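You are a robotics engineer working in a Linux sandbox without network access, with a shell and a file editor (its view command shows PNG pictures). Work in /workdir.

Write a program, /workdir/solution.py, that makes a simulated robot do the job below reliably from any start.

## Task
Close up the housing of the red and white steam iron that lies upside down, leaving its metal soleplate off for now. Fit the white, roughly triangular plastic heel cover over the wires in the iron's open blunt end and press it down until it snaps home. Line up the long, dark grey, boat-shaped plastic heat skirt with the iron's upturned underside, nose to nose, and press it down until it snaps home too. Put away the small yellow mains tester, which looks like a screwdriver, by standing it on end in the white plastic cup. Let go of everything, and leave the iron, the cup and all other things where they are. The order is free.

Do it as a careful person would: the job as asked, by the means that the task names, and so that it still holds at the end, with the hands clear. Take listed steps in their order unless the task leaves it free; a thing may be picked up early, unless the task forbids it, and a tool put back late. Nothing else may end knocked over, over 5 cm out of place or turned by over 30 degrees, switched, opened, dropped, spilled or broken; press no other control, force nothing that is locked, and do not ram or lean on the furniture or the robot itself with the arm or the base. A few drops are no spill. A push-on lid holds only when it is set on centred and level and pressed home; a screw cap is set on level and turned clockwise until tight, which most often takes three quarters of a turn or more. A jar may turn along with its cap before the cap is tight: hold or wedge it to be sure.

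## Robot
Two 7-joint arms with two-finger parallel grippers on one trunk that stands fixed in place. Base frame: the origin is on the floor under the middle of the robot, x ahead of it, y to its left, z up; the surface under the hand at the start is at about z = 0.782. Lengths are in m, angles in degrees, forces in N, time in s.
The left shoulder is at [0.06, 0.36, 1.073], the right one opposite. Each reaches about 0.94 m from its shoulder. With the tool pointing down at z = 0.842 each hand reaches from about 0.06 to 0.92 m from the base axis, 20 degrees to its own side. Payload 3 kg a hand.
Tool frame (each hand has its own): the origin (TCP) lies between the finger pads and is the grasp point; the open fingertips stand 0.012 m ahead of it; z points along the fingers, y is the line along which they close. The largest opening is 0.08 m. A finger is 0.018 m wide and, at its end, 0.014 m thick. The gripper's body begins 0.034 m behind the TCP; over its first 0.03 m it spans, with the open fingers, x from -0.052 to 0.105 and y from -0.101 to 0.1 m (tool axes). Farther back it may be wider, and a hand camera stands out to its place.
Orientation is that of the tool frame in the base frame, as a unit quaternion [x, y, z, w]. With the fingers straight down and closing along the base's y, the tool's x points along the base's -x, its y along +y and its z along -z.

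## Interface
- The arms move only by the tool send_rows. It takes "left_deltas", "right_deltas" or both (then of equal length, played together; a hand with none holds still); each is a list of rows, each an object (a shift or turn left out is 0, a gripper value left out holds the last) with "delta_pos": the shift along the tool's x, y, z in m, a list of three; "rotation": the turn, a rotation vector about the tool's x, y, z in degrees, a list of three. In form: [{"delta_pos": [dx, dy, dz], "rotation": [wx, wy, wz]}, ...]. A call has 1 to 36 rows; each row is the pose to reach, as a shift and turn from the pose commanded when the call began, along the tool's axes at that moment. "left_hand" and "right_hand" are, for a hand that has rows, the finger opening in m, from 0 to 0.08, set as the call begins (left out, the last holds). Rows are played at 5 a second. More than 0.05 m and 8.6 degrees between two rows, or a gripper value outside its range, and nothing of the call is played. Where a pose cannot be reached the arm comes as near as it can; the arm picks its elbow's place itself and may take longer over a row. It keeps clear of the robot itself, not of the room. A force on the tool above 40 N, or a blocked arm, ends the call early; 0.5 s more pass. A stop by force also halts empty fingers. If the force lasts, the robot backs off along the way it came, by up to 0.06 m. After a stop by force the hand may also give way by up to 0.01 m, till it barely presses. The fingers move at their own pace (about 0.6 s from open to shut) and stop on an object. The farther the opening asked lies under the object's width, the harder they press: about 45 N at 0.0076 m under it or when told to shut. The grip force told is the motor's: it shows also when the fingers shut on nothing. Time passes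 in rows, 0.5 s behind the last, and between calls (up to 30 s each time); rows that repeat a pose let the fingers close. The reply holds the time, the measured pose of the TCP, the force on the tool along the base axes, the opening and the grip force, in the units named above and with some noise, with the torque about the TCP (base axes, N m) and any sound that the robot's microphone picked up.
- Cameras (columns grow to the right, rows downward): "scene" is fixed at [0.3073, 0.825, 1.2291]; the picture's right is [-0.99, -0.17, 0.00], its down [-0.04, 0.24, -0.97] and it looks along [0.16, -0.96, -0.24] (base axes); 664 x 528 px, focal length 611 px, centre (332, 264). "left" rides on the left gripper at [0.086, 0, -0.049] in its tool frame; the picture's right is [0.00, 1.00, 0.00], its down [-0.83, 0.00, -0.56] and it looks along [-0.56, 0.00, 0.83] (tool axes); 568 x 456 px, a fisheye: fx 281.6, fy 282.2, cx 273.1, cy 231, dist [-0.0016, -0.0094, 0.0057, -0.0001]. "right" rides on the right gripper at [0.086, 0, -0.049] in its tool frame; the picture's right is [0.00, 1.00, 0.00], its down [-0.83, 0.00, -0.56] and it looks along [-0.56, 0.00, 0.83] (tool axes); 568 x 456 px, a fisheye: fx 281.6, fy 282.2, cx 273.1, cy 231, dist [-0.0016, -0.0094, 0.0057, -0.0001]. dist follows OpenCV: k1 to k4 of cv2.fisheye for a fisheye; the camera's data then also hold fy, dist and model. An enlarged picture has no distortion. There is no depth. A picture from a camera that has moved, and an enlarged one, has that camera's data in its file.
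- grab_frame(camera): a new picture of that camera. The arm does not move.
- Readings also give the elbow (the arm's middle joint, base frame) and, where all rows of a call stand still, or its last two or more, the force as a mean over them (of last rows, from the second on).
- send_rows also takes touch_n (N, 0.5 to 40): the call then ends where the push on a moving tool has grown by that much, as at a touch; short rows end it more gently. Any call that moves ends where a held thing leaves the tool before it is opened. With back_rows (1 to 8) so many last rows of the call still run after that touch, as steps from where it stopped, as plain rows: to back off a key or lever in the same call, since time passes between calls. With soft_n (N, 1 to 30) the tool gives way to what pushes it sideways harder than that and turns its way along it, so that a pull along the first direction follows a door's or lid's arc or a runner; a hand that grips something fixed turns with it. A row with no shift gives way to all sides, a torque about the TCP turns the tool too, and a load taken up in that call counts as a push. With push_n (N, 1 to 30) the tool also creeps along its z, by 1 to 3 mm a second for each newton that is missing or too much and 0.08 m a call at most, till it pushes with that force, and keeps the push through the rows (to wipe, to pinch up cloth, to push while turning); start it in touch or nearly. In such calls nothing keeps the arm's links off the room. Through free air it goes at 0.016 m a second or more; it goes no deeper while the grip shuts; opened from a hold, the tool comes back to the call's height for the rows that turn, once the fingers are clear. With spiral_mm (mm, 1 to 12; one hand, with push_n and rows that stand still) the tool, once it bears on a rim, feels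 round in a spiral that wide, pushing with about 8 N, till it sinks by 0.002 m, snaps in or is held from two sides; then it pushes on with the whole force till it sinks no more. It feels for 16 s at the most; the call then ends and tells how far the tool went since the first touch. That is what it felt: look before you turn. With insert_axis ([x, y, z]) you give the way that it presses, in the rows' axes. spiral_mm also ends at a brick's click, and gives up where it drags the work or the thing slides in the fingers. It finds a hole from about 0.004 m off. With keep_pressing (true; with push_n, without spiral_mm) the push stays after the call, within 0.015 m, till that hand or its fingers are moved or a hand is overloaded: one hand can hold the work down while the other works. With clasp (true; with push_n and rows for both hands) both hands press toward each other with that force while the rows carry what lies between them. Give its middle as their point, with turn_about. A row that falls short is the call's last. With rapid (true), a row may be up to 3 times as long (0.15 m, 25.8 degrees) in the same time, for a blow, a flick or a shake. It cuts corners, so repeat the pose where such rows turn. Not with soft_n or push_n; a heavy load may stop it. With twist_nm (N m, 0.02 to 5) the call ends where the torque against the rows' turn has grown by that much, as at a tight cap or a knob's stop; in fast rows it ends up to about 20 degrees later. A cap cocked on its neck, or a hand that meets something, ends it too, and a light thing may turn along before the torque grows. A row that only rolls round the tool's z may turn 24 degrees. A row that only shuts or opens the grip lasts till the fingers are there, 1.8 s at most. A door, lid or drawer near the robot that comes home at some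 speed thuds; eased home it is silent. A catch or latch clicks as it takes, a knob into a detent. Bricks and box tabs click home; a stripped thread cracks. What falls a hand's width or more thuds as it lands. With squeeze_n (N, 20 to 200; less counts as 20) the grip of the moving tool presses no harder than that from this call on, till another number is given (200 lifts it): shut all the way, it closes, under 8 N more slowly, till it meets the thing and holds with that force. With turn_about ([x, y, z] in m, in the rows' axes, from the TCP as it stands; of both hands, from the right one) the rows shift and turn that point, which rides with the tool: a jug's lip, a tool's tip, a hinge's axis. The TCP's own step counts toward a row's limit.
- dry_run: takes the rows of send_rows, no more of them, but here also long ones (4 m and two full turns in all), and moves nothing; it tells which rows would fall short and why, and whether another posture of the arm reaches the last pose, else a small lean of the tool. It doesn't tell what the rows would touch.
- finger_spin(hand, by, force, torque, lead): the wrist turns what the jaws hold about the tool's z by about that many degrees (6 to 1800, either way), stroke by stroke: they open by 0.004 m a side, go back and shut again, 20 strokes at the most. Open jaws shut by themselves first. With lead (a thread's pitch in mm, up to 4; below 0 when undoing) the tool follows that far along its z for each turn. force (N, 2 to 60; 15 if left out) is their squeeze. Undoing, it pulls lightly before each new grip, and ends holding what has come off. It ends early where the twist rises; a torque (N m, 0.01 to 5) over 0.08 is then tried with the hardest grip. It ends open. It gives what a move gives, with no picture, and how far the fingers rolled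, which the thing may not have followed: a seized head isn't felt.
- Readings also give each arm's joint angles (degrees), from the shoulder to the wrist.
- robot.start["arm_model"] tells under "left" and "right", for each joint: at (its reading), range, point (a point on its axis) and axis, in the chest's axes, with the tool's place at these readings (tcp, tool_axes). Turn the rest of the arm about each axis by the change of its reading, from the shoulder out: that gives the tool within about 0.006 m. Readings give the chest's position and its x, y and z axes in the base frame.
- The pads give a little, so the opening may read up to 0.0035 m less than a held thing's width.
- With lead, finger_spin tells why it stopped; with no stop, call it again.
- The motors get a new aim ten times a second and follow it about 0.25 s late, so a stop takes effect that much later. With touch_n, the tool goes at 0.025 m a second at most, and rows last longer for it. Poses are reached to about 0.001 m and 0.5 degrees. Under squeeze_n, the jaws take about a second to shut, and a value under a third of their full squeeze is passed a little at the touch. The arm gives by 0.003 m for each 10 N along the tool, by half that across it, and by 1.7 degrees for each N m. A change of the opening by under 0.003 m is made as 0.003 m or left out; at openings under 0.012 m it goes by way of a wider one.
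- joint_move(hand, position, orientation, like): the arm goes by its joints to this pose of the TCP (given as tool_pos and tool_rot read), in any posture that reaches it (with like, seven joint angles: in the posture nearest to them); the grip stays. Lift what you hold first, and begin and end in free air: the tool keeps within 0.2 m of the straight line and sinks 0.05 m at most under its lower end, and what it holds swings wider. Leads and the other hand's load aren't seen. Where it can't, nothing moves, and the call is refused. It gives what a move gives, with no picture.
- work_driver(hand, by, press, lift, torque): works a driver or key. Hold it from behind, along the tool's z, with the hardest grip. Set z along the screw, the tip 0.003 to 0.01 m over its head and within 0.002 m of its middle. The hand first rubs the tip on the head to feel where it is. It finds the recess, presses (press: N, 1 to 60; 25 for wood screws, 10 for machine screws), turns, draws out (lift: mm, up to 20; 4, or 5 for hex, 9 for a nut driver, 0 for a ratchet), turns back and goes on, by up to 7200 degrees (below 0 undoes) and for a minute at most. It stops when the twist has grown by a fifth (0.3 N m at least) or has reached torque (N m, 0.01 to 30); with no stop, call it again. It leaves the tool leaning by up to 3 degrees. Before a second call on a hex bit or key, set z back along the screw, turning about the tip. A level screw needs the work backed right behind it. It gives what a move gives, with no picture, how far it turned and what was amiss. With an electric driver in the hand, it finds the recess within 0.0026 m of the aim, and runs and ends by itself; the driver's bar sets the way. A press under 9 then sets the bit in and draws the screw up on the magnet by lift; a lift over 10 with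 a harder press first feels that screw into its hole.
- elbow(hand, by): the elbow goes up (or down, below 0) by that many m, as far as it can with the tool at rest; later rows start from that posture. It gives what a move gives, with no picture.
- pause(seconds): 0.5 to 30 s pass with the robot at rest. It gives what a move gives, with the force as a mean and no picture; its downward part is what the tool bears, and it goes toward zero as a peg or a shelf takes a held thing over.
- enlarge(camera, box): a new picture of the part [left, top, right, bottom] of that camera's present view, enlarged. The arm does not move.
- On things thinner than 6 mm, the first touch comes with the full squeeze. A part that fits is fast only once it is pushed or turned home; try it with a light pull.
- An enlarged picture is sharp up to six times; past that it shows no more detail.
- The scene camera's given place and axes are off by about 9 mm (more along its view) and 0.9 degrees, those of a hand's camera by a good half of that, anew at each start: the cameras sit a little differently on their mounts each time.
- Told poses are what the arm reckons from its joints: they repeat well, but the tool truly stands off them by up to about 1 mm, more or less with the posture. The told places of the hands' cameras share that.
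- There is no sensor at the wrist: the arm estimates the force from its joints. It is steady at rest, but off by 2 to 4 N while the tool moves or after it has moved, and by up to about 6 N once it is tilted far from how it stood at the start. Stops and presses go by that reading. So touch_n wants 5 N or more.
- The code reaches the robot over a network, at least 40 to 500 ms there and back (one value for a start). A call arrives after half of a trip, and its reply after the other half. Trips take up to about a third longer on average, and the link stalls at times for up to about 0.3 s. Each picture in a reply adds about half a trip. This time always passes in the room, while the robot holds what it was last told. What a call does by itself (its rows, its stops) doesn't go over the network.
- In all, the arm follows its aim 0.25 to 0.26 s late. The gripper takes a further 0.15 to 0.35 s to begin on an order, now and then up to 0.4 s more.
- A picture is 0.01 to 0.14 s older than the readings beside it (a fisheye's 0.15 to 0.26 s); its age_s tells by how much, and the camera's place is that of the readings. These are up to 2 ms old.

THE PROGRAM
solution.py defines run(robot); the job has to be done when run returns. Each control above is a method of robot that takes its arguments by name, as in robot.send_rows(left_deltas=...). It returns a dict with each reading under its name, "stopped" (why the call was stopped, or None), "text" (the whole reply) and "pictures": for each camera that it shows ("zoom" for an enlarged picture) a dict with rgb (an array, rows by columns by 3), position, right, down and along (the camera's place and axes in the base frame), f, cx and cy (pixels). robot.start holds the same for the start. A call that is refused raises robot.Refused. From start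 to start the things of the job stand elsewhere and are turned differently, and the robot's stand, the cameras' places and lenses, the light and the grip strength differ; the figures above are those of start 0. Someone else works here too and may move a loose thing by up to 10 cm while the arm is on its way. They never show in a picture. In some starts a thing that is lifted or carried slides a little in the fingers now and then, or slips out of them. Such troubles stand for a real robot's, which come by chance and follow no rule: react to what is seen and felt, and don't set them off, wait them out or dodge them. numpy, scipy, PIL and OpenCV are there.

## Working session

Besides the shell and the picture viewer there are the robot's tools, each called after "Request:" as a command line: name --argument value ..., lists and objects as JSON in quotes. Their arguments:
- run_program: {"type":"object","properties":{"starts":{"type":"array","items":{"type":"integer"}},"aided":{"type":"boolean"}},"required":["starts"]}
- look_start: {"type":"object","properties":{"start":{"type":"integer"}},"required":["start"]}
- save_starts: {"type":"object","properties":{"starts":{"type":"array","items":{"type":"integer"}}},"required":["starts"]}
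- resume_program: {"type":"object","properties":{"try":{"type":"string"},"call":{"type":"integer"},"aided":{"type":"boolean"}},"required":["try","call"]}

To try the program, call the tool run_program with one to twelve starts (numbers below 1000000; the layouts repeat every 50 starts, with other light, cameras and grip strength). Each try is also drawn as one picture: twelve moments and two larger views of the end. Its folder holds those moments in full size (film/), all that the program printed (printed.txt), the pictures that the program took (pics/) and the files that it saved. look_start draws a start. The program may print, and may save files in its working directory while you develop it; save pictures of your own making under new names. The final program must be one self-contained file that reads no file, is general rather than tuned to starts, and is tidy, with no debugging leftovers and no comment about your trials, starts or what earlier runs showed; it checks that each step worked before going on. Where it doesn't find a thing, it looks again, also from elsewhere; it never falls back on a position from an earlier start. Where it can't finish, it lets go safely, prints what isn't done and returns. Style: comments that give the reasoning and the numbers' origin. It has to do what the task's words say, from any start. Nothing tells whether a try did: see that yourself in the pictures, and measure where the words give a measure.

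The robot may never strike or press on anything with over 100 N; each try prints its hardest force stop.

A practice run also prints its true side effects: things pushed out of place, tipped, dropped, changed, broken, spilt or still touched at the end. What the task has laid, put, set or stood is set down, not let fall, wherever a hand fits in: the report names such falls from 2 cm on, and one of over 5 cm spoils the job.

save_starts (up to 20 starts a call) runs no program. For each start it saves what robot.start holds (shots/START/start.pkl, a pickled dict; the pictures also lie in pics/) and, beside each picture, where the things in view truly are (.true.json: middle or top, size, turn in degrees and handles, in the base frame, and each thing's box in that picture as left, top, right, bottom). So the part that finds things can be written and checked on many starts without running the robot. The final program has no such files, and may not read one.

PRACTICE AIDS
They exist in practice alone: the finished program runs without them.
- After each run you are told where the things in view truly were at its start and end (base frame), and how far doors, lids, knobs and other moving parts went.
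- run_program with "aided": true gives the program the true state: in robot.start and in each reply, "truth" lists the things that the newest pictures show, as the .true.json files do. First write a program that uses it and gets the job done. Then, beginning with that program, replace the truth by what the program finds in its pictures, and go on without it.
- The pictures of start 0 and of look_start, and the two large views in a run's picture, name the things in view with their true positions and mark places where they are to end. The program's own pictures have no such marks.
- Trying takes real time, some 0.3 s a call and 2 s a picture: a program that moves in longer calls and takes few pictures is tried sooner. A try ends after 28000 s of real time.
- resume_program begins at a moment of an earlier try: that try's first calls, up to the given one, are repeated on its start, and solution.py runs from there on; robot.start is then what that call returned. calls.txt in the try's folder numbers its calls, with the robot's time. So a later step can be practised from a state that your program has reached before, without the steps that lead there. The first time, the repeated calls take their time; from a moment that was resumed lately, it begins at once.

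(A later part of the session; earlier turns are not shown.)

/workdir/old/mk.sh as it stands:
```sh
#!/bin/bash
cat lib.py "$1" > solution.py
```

```bash
cd /workdir; ls; cat mk.sh; cat src/p1.py; cat src/p2.py
```

```text
__pycache__
base.py
c1.py
c2.py
fit.py
lib.py
m1.pkl
mb.py
mc.py
mh.pkl
mh.py
mk.sh
ms.pkl
ms.py
of2.py
off.py
old
pics
runs
see.py
shots
solution.py
src
start0
t.py
vis.py
#!/bin/sh
# mk.sh -> development build; mk.sh final -> the program alone
cd /workdir; cat src/p1.py src/p2.py src/p3.py src/p4.py src/p5.py > solution.py
[ "$1" = final ] || cat src/dbg.py $1 >> solution.py
python -m py_compile solution.py && wc -l solution.py
"""Snap the heat skirt and the heel cover onto the iron, and stand the mains tester in the cup.

Both hand cameras first look the bench over from many sides. Those pictures calibrate the cameras' mounts and show
where the things are: each is known by a wire model of its edges, which is searched for and then fitted to the
pictures. Every grip and every placing is preceded by a new look, and a step that goes wrong is begun again from
what the cameras then show.

Poses are 4 x 4 matrices in metres. The parts' own dimensions are written in millimetres.
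"""
import functools

import cv2
import numpy as np
from scipy.interpolate import make_interp_spline
from scipy.ndimage import maximum_filter
from scipy.optimize import least_squares
from scipy.spatial.transform import Rotation

# ---------------------------------------------------------------------------------------------------------- poses

UP = np.array([0.0, 0.0, 1.0])


def unit(v):
    v = np.asarray(v, float)
    return v / np.linalg.norm(v, axis=-1, keepdims=True)


def pose(rotation, position):
    T = np.eye(4)
    T[:3, :3], T[:3, 3] = rotation, position
    return T


def shift(x=0.0, y=0.0, z=0.0):
    return pose(np.eye(3), (x, y, z))


def mm(x=0.0, y=0.0, z=0.0):
    return shift(x / 1000, y / 1000, z / 1000)


def turn(axis, degrees):
    return pose(Rotation.from_euler(axis, degrees, degrees=True).as_matrix(), (0, 0, 0))


def spin(vector):
    return pose(Rotation.from_rotvec(vector).as_matrix(), (0, 0, 0))


def inverse(T):
    return pose(T[:3, :3].T, -T[:3, :3].T @ T[:3, 3])


def apply(T, points):
    return np.asarray(points, float) @ T[:3, :3].T + T[:3, 3]


def place(T):
    return T[:3, 3]


def rotvec(T):
    return Rotation.from_matrix(T[:3, :3]).as_rotvec()


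def axes(z, y, position=(0, 0, 0)):
    """The pose with this z axis whose y axis lies nearest to the given one."""
    z = unit(z)
    y = unit(np.asarray(y) - z * np.dot(y, z))
    return pose(np.column_stack([np.cross(y, z), y, z]), position)


def near(a, b, distance, degrees=180):
    between = inverse(a) @ b
    return np.linalg.norm(place(between)) <= distance and np.degrees(np.linalg.norm(rotvec(between))) <= degrees


# --------------------------------------------------------------------------------------------------- wire models

# A model is an array with one row for each short piece of edge:
#   POINT, TANGENT  where the piece is and which way it runs
#   FACING, CONE    it shows from within the cone (a cosine) round that direction
#   STEP            how the colour on its left differs from that on its right, or ANY where the background decides
#   RADIUS          for the outline of a round body: how far left of the POINT, which is on the axis, the edge shows
POINT, TANGENT, FACING, STEP, CONE, RADIUS = slice(0, 3), slice(3, 6), slice(6, 9), slice(9, 12), 12, 13
BRIGHTER, REDDER, YELLOWER = np.eye(3)
ANY = np.zeros(3)
# A square edge shows as long as one of its two faces does: 135 degrees, less 10 for grazing views.
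SQUARE = 125


def edge(corners, step=ANY, facing=UP, flare=0, cone=70, smooth=False, spacing=3.0, radius=0.0):
    """An edge through corners given in mm. Flare tips its facing to the right by so many degrees."""
    corners = np.array(corners, float)
    along = np.r_[0, np.cumsum(np.linalg.norm(np.diff(corners, axis=0), axis=1))]
    line = make_interp_spline(along, corners / 1000, k=3 if smooth else 1)
    count = max(2, round(along[-1] / spacing))
    at = (np.arange(count) + 0.5) * along[-1] / count
    tangent = unit(line(at, 1))
    facing = Rotation.from_rotvec(tangent * flare, degrees=True).apply(unit(facing))
    looks = np.tile(np.r_[step, np.cos(np.radians(cone))], (count, 1))
    radius = np.interp(at, along, np.broadcast_to(radius, along.shape)) / 1000
    return np.column_stack([line(at), tangent, facing, looks, radius])


def level(corners, z):
    return [(x, y, z) for x, y in corners]


def circle(x, y, z, radius, spacing=2.0, **options):
    """A level circle, run anticlockwise so that its inside is on the left."""
    angles = np.linspace(0, 2 * np.pi, 13)
    corners = level(zip(x + radius * np.cos(angles), y + radius * np.sin(angles)), z)
    return edge(corners, smooth=True, spacing=spacing, **options)


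def placed(T, model):
    model = model.copy()
    model[:, POINT] = apply(T, model[:, POINT])
    for part in (TANGENT, FACING):
        model[:, part] = model[:, part] @ T[:3, :3].T
    return model


def both_sides(*edges):
    """The edges and their mirror images in y. Those run backwards, so that their left stays the same side."""
    model = np.vstack(edges)
    return np.vstack([model, model * np.r_[1, -1, 1, -1, 1, -1, 1, -1, 1, 1, 1, 1, 1, 1]])


# All dimensions below were triangulated from close pictures of the parts, to about half a millimetre.

# Housing, as it lies: origin at half height on its centre plane, x toward the nose, z up.
FLANK = dict(facing=(0, 1, -0.6), cone=65, smooth=True)
TANK_WINDOW = (-0.7, -0.2, -0.7)
HOUSING = both_sides(
    # the red oval round the handle, the blue-grey tank window, the red stripe up the nose
    edge([(-34.8, 26.4, -46.5), (-72.6, 26.7, -45.4), (-104.3, 26.6, -40), (-120.1, 27.3, -32.9), (-127.1, 29.4, -23.8),
          (-126.6, 32.8, -11.7), (-115.2, 39.7, 2.5), (-87.2, 45.4, 13.6), (-29.1, 49.9, 19.8), (28.8, 41.7, 18.1),
          (58.4, 30.9, 12.1), (74.3, 21.3, 2.4), (77.8, 13.1, -11.9), (69.8, 11.9, -25.6)], REDDER, **FLANK),
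    edge([(78.1, 29.8, 31.9), (61.8, 35, 28.7), (25.1, 44.7, 25.3), (-19.7, 50.8, 25), (-51.6, 52.8, 27.8),
          (-67.6, 53, 31.7)], TANK_WINDOW, **FLANK),
    edge([(-68.1, 53.1, 33.8), (-52.3, 55.6, 39.3), (-15.5, 56.8, 44), (32, 50, 44.7), (63.7, 40.4, 42.4),
          (79.8, 32.4, 39.1)], TANK_WINDOW, **FLANK),
    edge([(85.1, 7.3, -20.7), (108.6, 7.8, 7.4), (128.3, 7.7, 36.2)], REDDER, (0.4, 1, -0.6), cone=65),
    # what still shows from above with the skirt on: the side wall's top at the heel, and the lug for the cover
    edge([(-103, -52.8, 52), (-124, -50.7, 52)], BRIGHTER, (0, 0.2, 1), cone=45, spacing=1.5),
    edge(level([(-143, -53.4), (-137, -53.4), (-137, -46.2), (-143, -46.2), (-143, -53.4)], 55.6), BRIGHTER,
         cone=45, spacing=1.5))

# Heat skirt: origin under its middle, x toward the nose.
SKIRT = np.vstack([
    # the rim's top, which is cut down along the middle of the left side
    edge([(-102.7, -59.4, 14), (-69.1, -62.5, 15.2), (-35.2, -62.8, 15.1), (-1.4, -59.8, 15.2), (37.3, -51.3, 15.1),
          (75.9, -38, 12.6), (100.2, -25.9, 11.6), (120.2, -12.9, 12.7)], cone=65, smooth=True),
    edge([(120.2, 15.1, 11), (102.3, 25.4, 13.7), (84.9, 35.3, 12.4)], cone=65),
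    edge([(67.8, 42.2, 3.2), (39.8, 52.3, 3.4), (9.9, 59.6, 3.6), (-20.2, 63.4, 3.6)], cone=65, smooth=True),
    edge([(-32.3, 63.5, 11.4), (-54.5, 63.7, 11.9), (-78.5, 62.9, 10.6), (-102.7, 60.5, 10.5)], cone=65, smooth=True),
    # where the floor meets the rim, and the rear edge
    edge([(-103.6, -53.7, 4.2), (-70.3, -56.3, 4.7), (-34.9, -56.5, 4.5), (0.5, -53, 4.7), (40.6, -44.2, 2.7),
          (80, -26.9, 5.4), (100.3, -17.5, 2.7), (117.6, -7.7, 1.1)], BRIGHTER, (0, 0.4, 1), cone=60, smooth=True),
    edge([(117, 7.3, 3.1), (97.7, 18.7, 4.1), (79.1, 29, 2.6)], BRIGHTER, (0, -0.6, 1), cone=55),
    edge([(-40, 60.4, 3.4), (-70.2, 59.8, 3), (-103.4, 56.9, 2.5)], BRIGHTER, (0, -0.6, 1), cone=55),
    edge([(-123.2, -32.9, 2.8), (-123.2, -47.9, 2.9)], cone=60),
    edge([(-122.9, 47.9, 3.1), (-124.7, 26, 3.2)], cone=60),
    # the lower edge, for views from the side
    edge([(-115.2, 56.6, 1.9), (-70.2, 62.7, 1.8), (-19.8, 63, 1.9), (30.7, 54.7, 1.9), (81, 36.1, 2),
          (116.8, 15, 1.7)], BRIGHTER, (0, 1, -0.6), cone=60, smooth=True),
    # brass contacts, screw posts, holes
    both_sides(circle(-90.2, 20, 6.9, 4, spacing=1.5, step=YELLOWER),
               circle(-102.1, 34, 15.7, 1.1, spacing=1.2, step=-BRIGHTER, cone=45)),
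    circle(-113.1, -38.9, 3, 5, cone=45), circle(-54.1, 4.6, 2.7, 8.8, cone=50), circle(33.1, 2, 2.3, 10.3, cone=60),
    circle(-71.6, -5.6, 3.4, 8.2, step=-BRIGHTER, cone=40),
    edge(level([(-38.9, 19.5), (-28.8, 6.3), (-17, 12), (-27.2, 27.9), (-38.9, 19.5)], 3), cone=55)])

# Heel cover: origin in its middle, x toward the tip, z out of its hollow side. A wall 12 mm high runs round it,
# and a bar of 9 x 15 x 120 mm closes its wide end.
WALL = [(63, 0), (60.8, 7.6), (51, 18.6), (31, 30.9), (1, 45.4), (-29, 53.7), (-54, 55.8)]
BAR = [(-54, 60), (-62.7, 60), (-62.7, 0)]
HOLLOW = np.vstack([
    both_sides(edge(level([(60.6, 0), (58.9, 6.6), (49.6, 16.9), (29.9, 28.7), (0, 42.9), (-29.4, 50.8), (-54, 52.9)],
                          4.4), -BRIGHTER, flare=-35, cone=45, smooth=True),
               edge([(-54, 0, 7.5), (-54, 60, 7.5)], flare=45)),
    circle(18.7, 0, 4.3, 4, step=BRIGHTER, cone=60),
    circle(18.7, 0, 4.3, 1.4, spacing=1.0, step=-BRIGHTER, cone=60)])
COVER = np.vstack([HOLLOW, both_sides(
    edge(level(WALL, 4.5), flare=45, cone=SQUARE, smooth=True),
    edge(level(WALL, -7.5), flare=135, cone=SQUARE, smooth=True),
    edge(level(BAR, 7.5), flare=45, cone=SQUARE),
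    edge(level(BAR, -7.5), flare=135, cone=SQUARE),
    edge([(-62.7, 59.8, 7.5), (-62.7, 59.8, -7.5)], facing=(-1, 1, 0), cone=SQUARE, spacing=1.5))])

# Mains tester: origin in its middle, x toward the blade. Only its yellow part is modelled: the outline and both ends.
TESTER = np.vstack([
    both_sides(edge([(x, 0, 0) for x in (-64, -14, -2, 8, 14, 16.5, 42)], YELLOWER, cone=180,
                    radius=(-7.2, -7, -5.2, -6.3, -6.3, -3.6, -3.6))),
    placed(mm(-64.5) @ turn('y', -90), circle(0, 0, 0, 6.8, spacing=1.5, step=-YELLOWER, flare=90, cone=60)),
    placed(mm(42) @ turn('y', 90), circle(0, 0, 0, 3.6, spacing=1.5, step=-YELLOWER, flare=90, cone=60))])

# Cup: origin under its middle. The rim's outer and inner edge, and the foot.
CUP = np.vstack([circle(0, 0, 98, 36.8, spacing=4), circle(0, 0, 98, 35, spacing=4, step=-BRIGHTER),
                 circle(0, 0, 0, 27.5, spacing=4, flare=90, cone=75)])
```

```bash
cd /workdir; cat src/p3.py
```

```text
# -------------------------------------------------------------------------------------------------------- cameras

# The hand camera in the tool frame (z along its view, y down its picture), from the robot's description.
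MOUNT = axes((-0.5621, 0, 0.8271), (-0.8271, 0, -0.5621), (0.086, 0, -0.049))
# Heights of the table and of the board on which the iron lies.
TABLE, BOARD = 0.782, 0.806
# An edge counts half where the logarithm of the colour changes by this much a pixel, a few times the grain.
FAINT = 0.03


class View:
    """One picture of a hand camera, with the pose and the lens of that camera."""

    def __init__(self, picture, tool, hand):
        self.rgb, self.tool, self.hand = picture['rgb'], tool, hand
        self.T = self.told = axes(picture['along'], picture['down'], place(tool @ MOUNT))
        self.focal = np.array([picture['f'], picture.get('fy', picture['f'])])
        self.centre = np.array([picture['cx'], picture['cy']])
        self.dist = picture['dist'] if picture.get('model') == 'fisheye' else None

    def correct(self, error):
        """Allow for the mount's shift and turn (tool axes) and for the offset of the whole arm (base axes)."""
        turned = self.tool @ spin(error[3:6]) @ inverse(self.tool) @ self.told
        self.T = pose(turned[:3, :3], place(self.told) + self.tool[:3, :3] @ error[:3] + error[6:])
        return self

    @property
    def eye(self):
        return place(self.T)

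    def colours(self):
        """Brightness, redness and yellowness as logarithms, whose steps do not depend on light or colour cast."""
        r, g, b = np.log(cv2.GaussianBlur(self.rgb.astype(np.float32), (0, 0), 0.7) + 12).transpose(2, 0, 1)
        return np.dstack([(r + g + b) / 3, r - g, (r + g) / 2 - b])

    def bend(self, angle):
        return np.polyval(np.r_[self.dist[::-1], 1.0], angle * angle)

    def project(self, points):
        p = (points - self.eye) @ self.T[:3, :3]
        if self.dist is None:
            scale = 1 / np.maximum(p[..., 2], 1e-4)
        else:
            off_axis = np.hypot(p[..., 0], p[..., 1]) + 1e-12
            angle = np.arctan2(off_axis, p[..., 2])
            scale = angle * self.bend(angle) / off_axis
        return self.centre + self.focal * p[..., :2] * scale[..., None]

    def rays(self, pixels):
        """Directions, in the base frame, of pixels of a whole (fisheye) picture."""
        flat = (pixels - self.centre) / self.focal
        bent = angle = np.linalg.norm(flat, axis=-1, keepdims=True) + 1e-12
        for _ in range(4):
            angle = bent / self.bend(angle)
        return np.concatenate([flat / bent * np.sin(angle), np.cos(angle)], -1) @ self.T[:3, :3].T

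    def inside(self, pixels, margin=6):
        return ((pixels > margin) & (pixels < np.array(self.rgb.shape[1::-1]) - 1 - margin)).all(-1)


def viewpoint(eye, target, right):
    """The tool pose that puts the camera at eye, looking at target, with about this direction as its right."""
    along = unit(np.subtract(target, eye))
    return axes(along, np.cross(along, right), eye) @ inverse(MOUNT)


def grid(xs, ys, z):
    x, y = np.meshgrid(xs, ys)
    return np.stack([x, y, np.full_like(x, z)], -1)


def sample(image, pixels, interpolation=cv2.INTER_LINEAR):
    return cv2.remap(image, pixels.astype(np.float32), None, interpolation, borderMode=cv2.BORDER_REPLICATE)


def keypoints(view, cell=0.0008):
    """SIFT points, taken in a plan view of the bench so that they look alike from all sides."""
    plane = grid(np.arange(0.35, 1.0, cell), np.arange(-0.35, 0.3, cell), BOARD)
    pixels = view.project(plane)
    plan = sample(cv2.cvtColor(view.rgb, cv2.COLOR_RGB2GRAY), pixels, cv2.INTER_CUBIC)
    mask = cv2.erode(view.inside(pixels).astype(np.uint8), np.ones((15, 15)))
    found, codes = cv2.SIFT_create(2500, contrastThreshold=0.02).detectAndCompute(cv2.createCLAHE(2.0).apply(plan), mask)
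    offsets = np.array([(*k.pt, 0) for k in found]).reshape(-1, 3) * cell
    return view.project(plane[0, 0] + offsets), codes


def ray_gaps(a, b, pixels_a, pixels_b):
    """By how much the rays of matched pixels miss each other, and at what height they pass."""
    ray_a, ray_b = a.rays(pixels_a), b.rays(pixels_b)
    normal, base = np.cross(ray_a, ray_b), b.eye - a.eye
    sine = np.linalg.norm(normal, axis=1) + 1e-9
    reach = np.sum(np.cross(base, ray_b) * normal, 1) / sine ** 2
    return normal @ base / sine, a.eye[2] + reach * ray_a[:, 2]


def calibrate(views):
    """Find both mounts' errors, and the left arm's offset from the right, that make the views' rays meet.

    The mounts are told only to about 5 mm and half a degree, while the parts must be set to within 2 mm.
    Returns the errors by hand, as View.correct takes them, and the median gap that is left between rays.
    """
    keys = [(view, *keypoints(view)) for view in views]
    keys = [key for key in keys if len(key[1]) > 20]
    pairs = []
    for i, (a, points_a, codes_a) in enumerate(keys):
        for b, points_b, codes_b in keys[:i]:
            clear = [m for m, second in cv2.BFMatcher().knnMatch(codes_a, codes_b, k=2)
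                     if m.distance < 0.75 * second.distance]
            in_a, in_b = points_a[[m.queryIdx for m in clear]], points_b[[m.trainIdx for m in clear]]
            gap, height = ray_gaps(a, b, in_a, in_b)
            plausible = (np.abs(gap) < 0.03) & (np.abs(height - BOARD) < 0.11)
            if plausible.sum() > 5:
                pairs.append((a, b, in_a[plausible], in_b[plausible]))

    def by_hand(x):
        return {'left': x[:9], 'right': np.r_[x[9:], 0, 0, 0]}

    def misfit(x):
        for view in views:
            view.correct(by_hand(x)[view.hand])
        return np.concatenate([ray_gaps(*pair)[0] * 1000 for pair in pairs] + [x / 0.02])

    x = np.zeros(15)
    for tolerance in (3, 1, 0.4):  # mm: false matches lose their weight step by step
        x = least_squares(misfit, x, loss='cauchy', f_scale=tolerance, x_scale=0.01).x
    return by_hand(x), np.median(np.abs(misfit(x))) / 1000 if pairs else np.inf


# ------------------------------------------------------------------------------------- finding models in pictures

def outline(model, eye):
    """For each piece of a placed model: where it shows from this eye, which way is left of it, and if it shows."""
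    sight = unit(model[:, POINT] - eye)
    left = np.cross(model[:, TANGENT], sight)
    sine = np.linalg.norm(left, axis=1) + 1e-9
    left /= sine[:, None]
    # Cones wider than a half space belong to outlines, and are measured square to the edge.
    limit = model[:, CONE] * np.where(model[:, CONE] < 0, sine, 1)
    shows = (-np.sum(model[:, FACING] * sight, 1) >= limit) & (sine > 0.4)
    return model[:, POINT] + left * model[:, RADIUS, None], left, shows


def edge_field(view, step, blur):
    """The picture's edges as complex numbers of size 0 to 1 that point uphill (for ANY: at twice the angle)."""
    image = (view.colours @ np.float32(step))[..., None] if any(step) else view.colours
    down, right = np.gradient(image, axis=(0, 1))
    slope, power = right + 1j * down, np.sum(right ** 2 + down ** 2, 2) + FAINT ** 2
    field = slope[..., 0] / np.sqrt(power) if any(step) else np.sum(slope ** 2, 2) / power
    return cv2.GaussianBlur(np.dstack([field.real, field.imag]), (0, 0), blur)


def search(model, start, plane, views, span, turns, cell):
    """Slide the model from start by up to span in plane's x and y, at all these turns about plane's z.

    Returns the three poses at which the most edges of the pictures run along the model's.
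    """
    model = placed(inverse(plane) @ start, model)
    steps, border = int(span / cell), int(np.linalg.norm(model[:, :2], axis=1).max() / cell) + 6
    ticks, size = cell * np.arange(-steps - border, steps + border + 1), 2 * steps + 1

    @functools.cache
    def fields(step):
        return [edge_field(v, step, 0.6 * cell * v.focal[0] / np.linalg.norm(v.eye - place(start))) for v in views]

    @functools.cache
    def layer(height):
        """For each view: the pixels of one layer of cells, and how they move along the plane's three axes."""
        points, seen = apply(plane, grid(ticks, ticks, height * cell)), []
        for view in views:
            pixels = view.project(points)
            moves = [(view.project(points + 1e-4 * axis) - pixels) @ (1, 1j) for axis in plane[:3, :3].T]
            seen.append((pixels, np.complex64(moves)))
        return seen

    @functools.cache
    def edges(height, step):
        return [sample(field, pixels).view(np.complex64)[..., 0] * view.inside(pixels)
                for view, field, (pixels, _) in zip(views, fields(step), layer(height))]

    @functools.cache
    def support(height, step, tangent, shown):
        """How well the views in which it shows bear out such a piece of edge, for each cell of its layer."""
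        total = 0
        for found, (_, moves), shows in zip(edges(height, step), layer(height), shown):
            if shows:
                undo = 1j * np.tensordot(np.float32(tangent), moves, 1).conj()  # turns the piece's left to angle 0
                total = total + (found * (undo / (np.abs(undo) + 1e-9)) ** (1 if any(step) else 2)).real
        return total

    eyes = apply(inverse(plane), [view.eye for view in views])
    score = np.zeros((len(turns), size, size), np.float32)
    for total, degrees in zip(score, turns):
        turned = placed(turn('z', degrees), model)
        shown = np.transpose([outline(turned, eye)[2] for eye in eyes])
        cells = np.round(outline(turned, eyes.mean(0))[0] / cell).astype(int) + (border, border, 0)
        for piece, (i, j, height), shows in zip(turned, cells, shown):
            if shows.any():
                tangent = tuple(np.round(piece[TANGENT] * 4))  # rounded, so that pieces share their maps
                total += support(height, tuple(piece[STEP]), tangent, tuple(shows))[j:j + size, i:i + size]
    peaks = np.argwhere(score == maximum_filter(score, 7))
    peaks = peaks[np.argsort(-score[tuple(peaks.T)])[:3]]
    return [plane @ shift((i - steps) * cell, (j - steps) * cell) @ turn('z', turns[t]) @ inverse(plane) @ start
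            for t, j, i in peaks]


def probe(view, model, reach):
    """Look for the picture's edge within about reach to the left and right of each piece of a placed model.

    Returns, for the pieces that show: their points, their left, the edge's offset, its strength (0 to 1), and the
    offset's uncertainty (0.3 mm for the model and half a pixel for the picture).
    """
    points, left, shows = outline(model, view.eye)
    shows &= view.inside(view.project(points))
    if not shows.any():
        return None
    model, points, left = model[shows], points[shows], left[shows]
    pixel = np.linalg.norm(points - view.eye, axis=1, keepdims=True) / view.focal[0]
    width = np.maximum(reach / pixel, 1.2)
    count = int(4 * width.max()) + 3
    offsets = np.arange(-count, count + 1) / 2
    lines = points[:, None] + (left * pixel)[:, None] * offsets[:, None]
    along = (model[:, TANGENT] * pixel)[:, None]
    profile = np.mean([sample(view.colours, view.project(lines + k * along)) for k in (-1.5, 0, 1.5)], 0)
    slope = (profile[:, 3:-1] - profile[:, 1:-3]) / 2 + (profile[:, 4:] - profile[:, :-4]) / 4
    slope = np.where(model[:, STEP].any(1)[:, None], np.einsum('ijk,ik->ij', slope, model[:, STEP]),
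                     np.linalg.norm(slope, axis=2))
    before, peak, after, offsets = slope[:, :-2], slope[:, 1:-1], slope[:, 2:], offsets[3:-3]
    is_edge = (peak >= before) & (peak > after) & (peak > 0)
    strength = np.where(is_edge, (1 + peak) * peak ** 2 / (peak ** 2 + FAINT ** 2), 0)
    best = np.argmax(strength * np.exp(-0.5 * (offsets / width) ** 2), 1)
    before, peak, after, strength = (a[np.arange(len(best)), best] for a in (before, peak, after, strength))
    vertex = np.clip((before - after) / np.minimum(before - 2 * peak + after, -1e-9), -1, 1) / 4
    pixel = pixel[:, 0]
    return points, left, (offsets[best] + vertex) * pixel, np.minimum(strength, 1), np.hypot(0.0003, pixel / 2)


def refine(bodies, views, hand=None):
    """Fit bodies, each a model, a rough pose and its slack, to the same views.

    The slack says how far the pose may be off: three shifts and three turns (radians) in the body's own axes.
    Arms stand off their readings by about a millimetre, so each view may shift as a whole, except those of the hand
    that is going to act. Returns the poses and, for each, the share of its edges that the pictures bear out.
    """
    poses, first = [body[1] for body in bodies], 6 * len(bodies)
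    slack = np.concatenate([body[2] for body in bodies] + [[0.0002 if v.hand == hand else 0.0015] * 3 for v in views])
    total = np.zeros(len(slack))
    for reach in (0.003, 0.002, 0.0012, 0.0007, 0.0005):
        hits = []
        for k, (model, _, _) in enumerate(bodies):
            for i, view in enumerate(views):
                own = slice(first + 3 * i, first + 3 * i + 3)
                T = shift(*total[own]) @ poses[k]
                if hit := probe(view, placed(T, model), reach):
                    points, left, *measured = hit
                    local = left @ T[:3, :3]
                    effect = np.zeros((len(points), len(slack)))
                    effect[:, 6 * k:6 * k + 6] = np.c_[local, np.cross(apply(inverse(T), points), local)]
                    effect[:, own] = left
                    hits.append((np.full(len(points), k), effect, *measured))
        if not hits:
            return poses, np.zeros(len(bodies))
        owner, effect, offset, strength, noise = map(np.concatenate, zip(*hits))
        change = np.zeros(len(slack))
        for _ in range(5):
            # Pieces that disagree with the rest lose their weight. Neighbours err alike, so four count as one.
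            outlying = 1 + ((offset - effect @ change) / np.maximum(noise, reach / 2)) ** 2
            weighted = effect.T * strength / (2 * noise * outlying) ** 2
            change = np.linalg.solve(weighted @ effect + np.diag(slack ** -2), weighted @ offset - total / slack ** 2)
        total += change
        poses = [T @ shift(*step[:3]) @ spin(step[3:]) for T, step in zip(poses, change[:first].reshape(-1, 6))]
    borne_out = strength * np.exp(-0.5 * ((offset - effect @ change) / noise) ** 2)
    return poses, np.array([borne_out[owner == k].sum() / max(20, np.sum(owner == k)) for k in range(len(bodies))])


def best_fit(model, guesses, slack, views, hand=None):
    """Refine each guess; return the best pose and its share of edges borne out."""
    fits = [refine([(model, guess, slack)], views, hand) for guess in guesses]
    poses, shares = max(fits, key=lambda fit: fit[1][0])
    return poses[0], shares[0]
```

```bash
cd /workdir; cat src/p4.py; cat src/dbg.py
```

```text
# ----------------------------------------------------------------------------------------------------------- arms

# Fingers straight down, closing along y, with the camera toward the robot. This turn is its own inverse.
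DOWN = turn('y', 180)
# A hand at this height clears the iron, the tallest thing on the bench, by 0.1 m.
CRUISE = 1.06
# The force reading is off by up to 4 N in motion, so a touch has to be stronger than that.
TOUCH = 7


class Setback(Exception):
    """A step has not gone as it should, and has to be begun again."""


class Link:
    """The robot's controls, with the newest readings and a count of the snaps that were heard."""

    def __init__(self, robot):
        self.robot, self.readings, self.snaps = robot, dict(robot.start), 0

    def call(self, control, **arguments):
        try:
            reply = getattr(self.robot, control)(**arguments)
        except self.robot.Refused as why:
            raise Setback(f'{control} was refused: {why}') from None
        self.readings.update(reply)
        self.snaps += 'snap' in reply['text']
        return reply


class Arm:
    """One arm with its gripper and camera. Its poses are in the calibrated frame that both arms share."""

    def __init__(self, link, name):
        self.link, self.name = link, name
        self.side = 1 if name == 'left' else -1
        self.error = np.zeros(9)
        self.load = None  # the thing in the fingers,
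        self.grip = None  # the tool's pose in that thing's frame,
        self.span = None  # and the opening at which it was gripped

    def reading(self, what):
        return self.link.readings[f'{self.name}_{what}']

    @property
    def told(self):
        return pose(Rotation.from_quat(self.reading('tool_rot')).as_matrix(), self.reading('tool_pos'))

    @property
    def pose(self):
        return shift(*self.error[6:]) @ self.told

    @property
    def load_pose(self):
        return self.pose @ inverse(self.grip)

    def twist(self, T):
        """Split an orientation into the wrist's twist from the middle of its range (degrees) and the tool's lean.

        The last joint turns 166 degrees each way from a heading of 64 degrees toward the other arm. Paths are laid
        in these terms, so that they never try to go round through the joint's stop.
        """
        T = turn('z', 64 * self.side) @ T @ DOWN
        _, _, z, w = Rotation.from_matrix(T[:3, :3]).as_quat()
        twist = (np.degrees(2 * np.arctan2(z, w)) + 180) % 360 - 180
        return twist, rotvec(turn('z', -twist) @ T)

    def path(self, waypoints, step):
        """Poses from here through the waypoints, no more than step and 8.3 degrees (a row's limit: 8.6) apart."""
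        poses, a = [], self.pose
        for b in waypoints:
            (twist_a, lean_a), (twist_b, lean_b) = self.twist(a), self.twist(b)
            degrees = abs(twist_b - twist_a) + np.degrees(np.linalg.norm(lean_b - lean_a))
            count = int(max(np.linalg.norm(place(b) - place(a)) / step, degrees / 8.3)) + 1
            for t in np.arange(1, count + 1) / count:
                heading = twist_a + t * (twist_b - twist_a) - 64 * self.side
                poses.append(shift(*place(a) + t * (place(b) - place(a))) @ turn('z', heading)
                             @ spin(lean_a + t * (lean_b - lean_a)) @ DOWN)
            a = b
        return poses

    def rows(self, start, poses):
        steps = [inverse(start) @ T for T in poses]
        return {f'{self.name}_deltas': [{'delta_pos': place(T).tolist(), 'rotation': np.degrees(rotvec(T)).tolist()}
                                        for T in steps]}

    def send(self, start, poses, width=None, touch=None):
        """Play poses as rows, and check that the load is still there. Returns why the call stopped, if it did."""
        options = {key: value for key, value in ((f'{self.name}_hand', width), ('touch_n', touch)) if value is not None}
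        stopped = self.link.call('send_rows', **self.rows(start, poses), **options)['stopped']
        if self.load and ('left the tool' in (stopped or '') or self.reading('width') < self.span / 2):
            lost, self.load.pose, self.load = self.load, self.load_pose, None
            raise Setback(f'the {lost.name} slipped out of the {self.name} hand')
        return stopped

    def move(self, *waypoints, step=0.04, width=None, touch=None):
        """Go through the waypoints. Returns whether it ended early at a touch, which only touch allows."""
        start, poses = self.pose, self.path(waypoints, step) + [waypoints[-1]] * 2
        for first in range(0, len(poses), 36):
            part = poses[first:first + 36]
            if stopped := self.send(start, part, width, touch):
                if touch:
                    return True
                raise Setback(f'the {self.name} arm was {stopped}')
            start, width = part[-1], None
        if not near(self.pose, waypoints[-1], 0.008, 4):
            raise Setback(f'the {self.name} arm fell short of its goal')
        return False

    def flight(self, goal):
        """Waypoints to a goal: straight if it is close by, else over everything."""
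        if near(self.pose, goal, 0.04, 15):
            return [goal]
        return [shift(z=max(0, CRUISE - T[2, 3])) @ T for T in (self.pose, goal)] + [goal]

    def fly(self, goal, width=None):
        self.move(*self.flight(goal), width=width)

    def reaches(self, goal):
        if abs(self.twist(goal)[0]) > 155:
            return False
        poses = self.path(self.flight(goal), 0.1)
        poses = poses[::-int(np.ceil(len(poses) / 36))][::-1]
        return 'short by' not in self.link.call('dry_run', **self.rows(self.pose, poses))['text']

    def park(self):
        """Go high up in front of its own shoulder, out of the other arm's way."""
        self.fly(shift(0.55, 0.42 * self.side, 1.15) @ turn('z', -64 * self.side) @ DOWN)

    def carry(self, *poses, **options):
        """Like move, with the waypoints given for the load."""
        return self.move(*(T @ self.grip for T in poses), **options)

    def set_fingers(self, width):
        """Five rows at rest cover the gripper's delay and its travel."""
        self.send(self.pose, [self.pose] * 5, width=width)

    def close_on(self, thing, thickness, opening):
        """Grip the thing where the hand now is, and check by the opening that it holds the part that was meant."""
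        self.set_fingers(0.0)
        if not thickness[0] <= self.reading('width') <= thickness[1]:
            self.set_fingers(opening)
            raise Setback(f'the {self.name} hand missed the {thing.name}')
        self.load, self.grip, self.span = thing, inverse(thing.pose) @ self.pose, self.reading('width')

    def release(self, opening):
        self.load.pose, self.load = self.load_pose, None
        self.set_fingers(opening)

    def press_home(self):
        """Press straight down in steps of 2 mm until a snap is heard; then ease off. Returns whether it snapped.

        Push fits take 30 N at the most. The arm gives by about a millimetre for each newton here, so the steps
        raise the force gently, and the way that the tool has not followed is what has to be taken back.
        """
        snaps, top, sent = self.link.snaps, self.pose[2, 3], 0.0
        while self.link.snaps == snaps and self.reading('wrist_force')[2] < 32 and sent < 0.045:
            if self.send(self.pose, [mm(z=-2) @ self.pose] * 2):
                return self.link.snaps > snaps
            sent += 0.002
        self.send(self.pose, [shift(z=sent - (top - self.pose[2, 3])) @ self.pose] * 3)
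        return self.link.snaps > snaps

    def look(self, target=None, radius=None):
        """Take a picture: the whole view, or an enlargement of what lies within radius of the target."""
        if target is None:
            picture = self.link.call('grab_frame', camera=self.name)['pictures'][self.name]
        else:
            whole = View(self.link.robot.start['pictures'][self.name], self.told, self.name)
            whole.T = self.pose @ MOUNT
            middle = whole.project(np.asarray(target))
            half = whole.focal[0] * np.arctan(radius / np.linalg.norm(target - whole.eye))
            box = np.clip([middle - half, middle + half], 0, np.array(whole.rgb.shape[1::-1]) - 1)
            picture = self.link.call('enlarge', camera=self.name, box=box.astype(int).ravel().tolist())['pictures']['zoom']
        return View(picture, self.told, self.name).correct(self.error)

    def watch(self, frame, eye):
        """Put the camera at eye (mm in frame), facing frame's origin, with the hand above it, clear of the bench."""
        eye = apply(frame, np.array(eye) / 1000)
        self.fly(viewpoint(eye, place(frame), np.cross(UP, place(frame) - eye)))




# ---- development only
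import pickle, time, traceback
_LOG, _TRUTH = [], {}
np.set_printoptions(suppress=True, precision=2, linewidth=200)
def _e(T, T0):
    D = inverse(T0) @ T; return np.r_[place(D) * 1000, np.degrees(rotvec(D))].round(1)
_call = Link.call
def _c(self, control, **a):
    r = _call(self, control, **a); Link.n = getattr(Link, 'n', 0) + 1; Link.me = self
    for t in r.get('truth') or []: _TRUTH[t['name']] = t
    if control == 'dry_run': _p('dry', r['text'][:200])
    elif 'heard' in r['text'] or 'short by' in r['text'] or (r['stopped'] and 'as much as was asked' not in r['stopped']):
        _p('!', [l[:170] for l in r['text'].split('\n') if 'heard' in l or 'short by' in l or 'stopped' in l])
    return r
Link.call = _c
_F = open('trace.txt', 'w')
def _p(*a): print('%3d %5.1f' % (Link.n, Link.me.readings['time']), *a, file=_F, flush=True)
_look = Arm.look
def _l(self, *a):
    v = _look(self, *a); v.n = Link.n; v.tag = traceback.extract_stack()[-2].name; v.truth = dict(_TRUTH); _LOG.append(v); return v
Arm.look = _l
def _wrap(cls, name, show):
    f = getattr(cls, name)
    def g(self, *a, **k):
        r = f(self, *a, **k); _p(name, *show(self, r, *a, **k)); return r
    setattr(cls, name, g)
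def _xy(T): return None if T is None else np.r_[place(T) * 1000, np.degrees(np.arctan2(T[1, 0], T[0, 0])), T[2, 2]].round(1)
_bf = best_fit; _SH = []
def best_fit(*a, **k):
    r = _bf(*a, **k); _SH.append(round(float(r[1]), 2)); return r
def _sh():
    s = list(_SH); _SH.clear(); return s
_wrap(Job, 'spot', lambda s, r, t, *a, **k: (t.name, r, _xy(t.pose), _sh()))
_wrap(Job, 'track', lambda s, r, t, *a: (t.name, _xy(t.pose), _sh()))
_NOM = lambda arm: min([TAB_GRIP, BAR_GRIP] + WALL_GRIPS + TAPER_GRIPS + HANDLE_GRIPS, key=lambda G: np.abs(G - arm.grip)[:3].sum() + 20 * np.abs(G - arm.grip)[:3, 3].sum())
_wrap(Job, 'see_in_hand', lambda s, r, arm, *a: (arm.name, arm.load.name, _e(inverse(arm.grip), inverse(_NOM(arm))), _sh()))
_wrap(Job, 'see_iron', lambda s, r: (_e(r, SKIRT_SEAT),))
_wrap(Job, 'see_heel', lambda s, r: (_e(s.cover.pose @ inverse(COVER_SEAT), s.housing.pose), _e(inverse(s.right.grip), inverse(BAR_GRIP))))
_wrap(Job, 'tester_in_cup', lambda s, r: (r,))
_wrap(Arm, 'close_on', lambda s, r, t, *a: (s.name, t.name, s.span))
_wrap(Arm, 'press_home', lambda s, r: (r,))
_wrap(Job, 'survey', lambda s, r: (s.left.error * 1000, s.right.error * 1000))
_init = Setback.__init__
def _i(self, *a): _init(self, *a); _p('SETBACK', *a)
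Setback.__init__ = _i
_run = run
def run(robot):
    try: _run(robot)
    finally:
        pickle.dump([{k: x for k, x in v.__dict__.items() if k != 'colours'} for v in _LOG], open('views.pkl', 'wb'))
```

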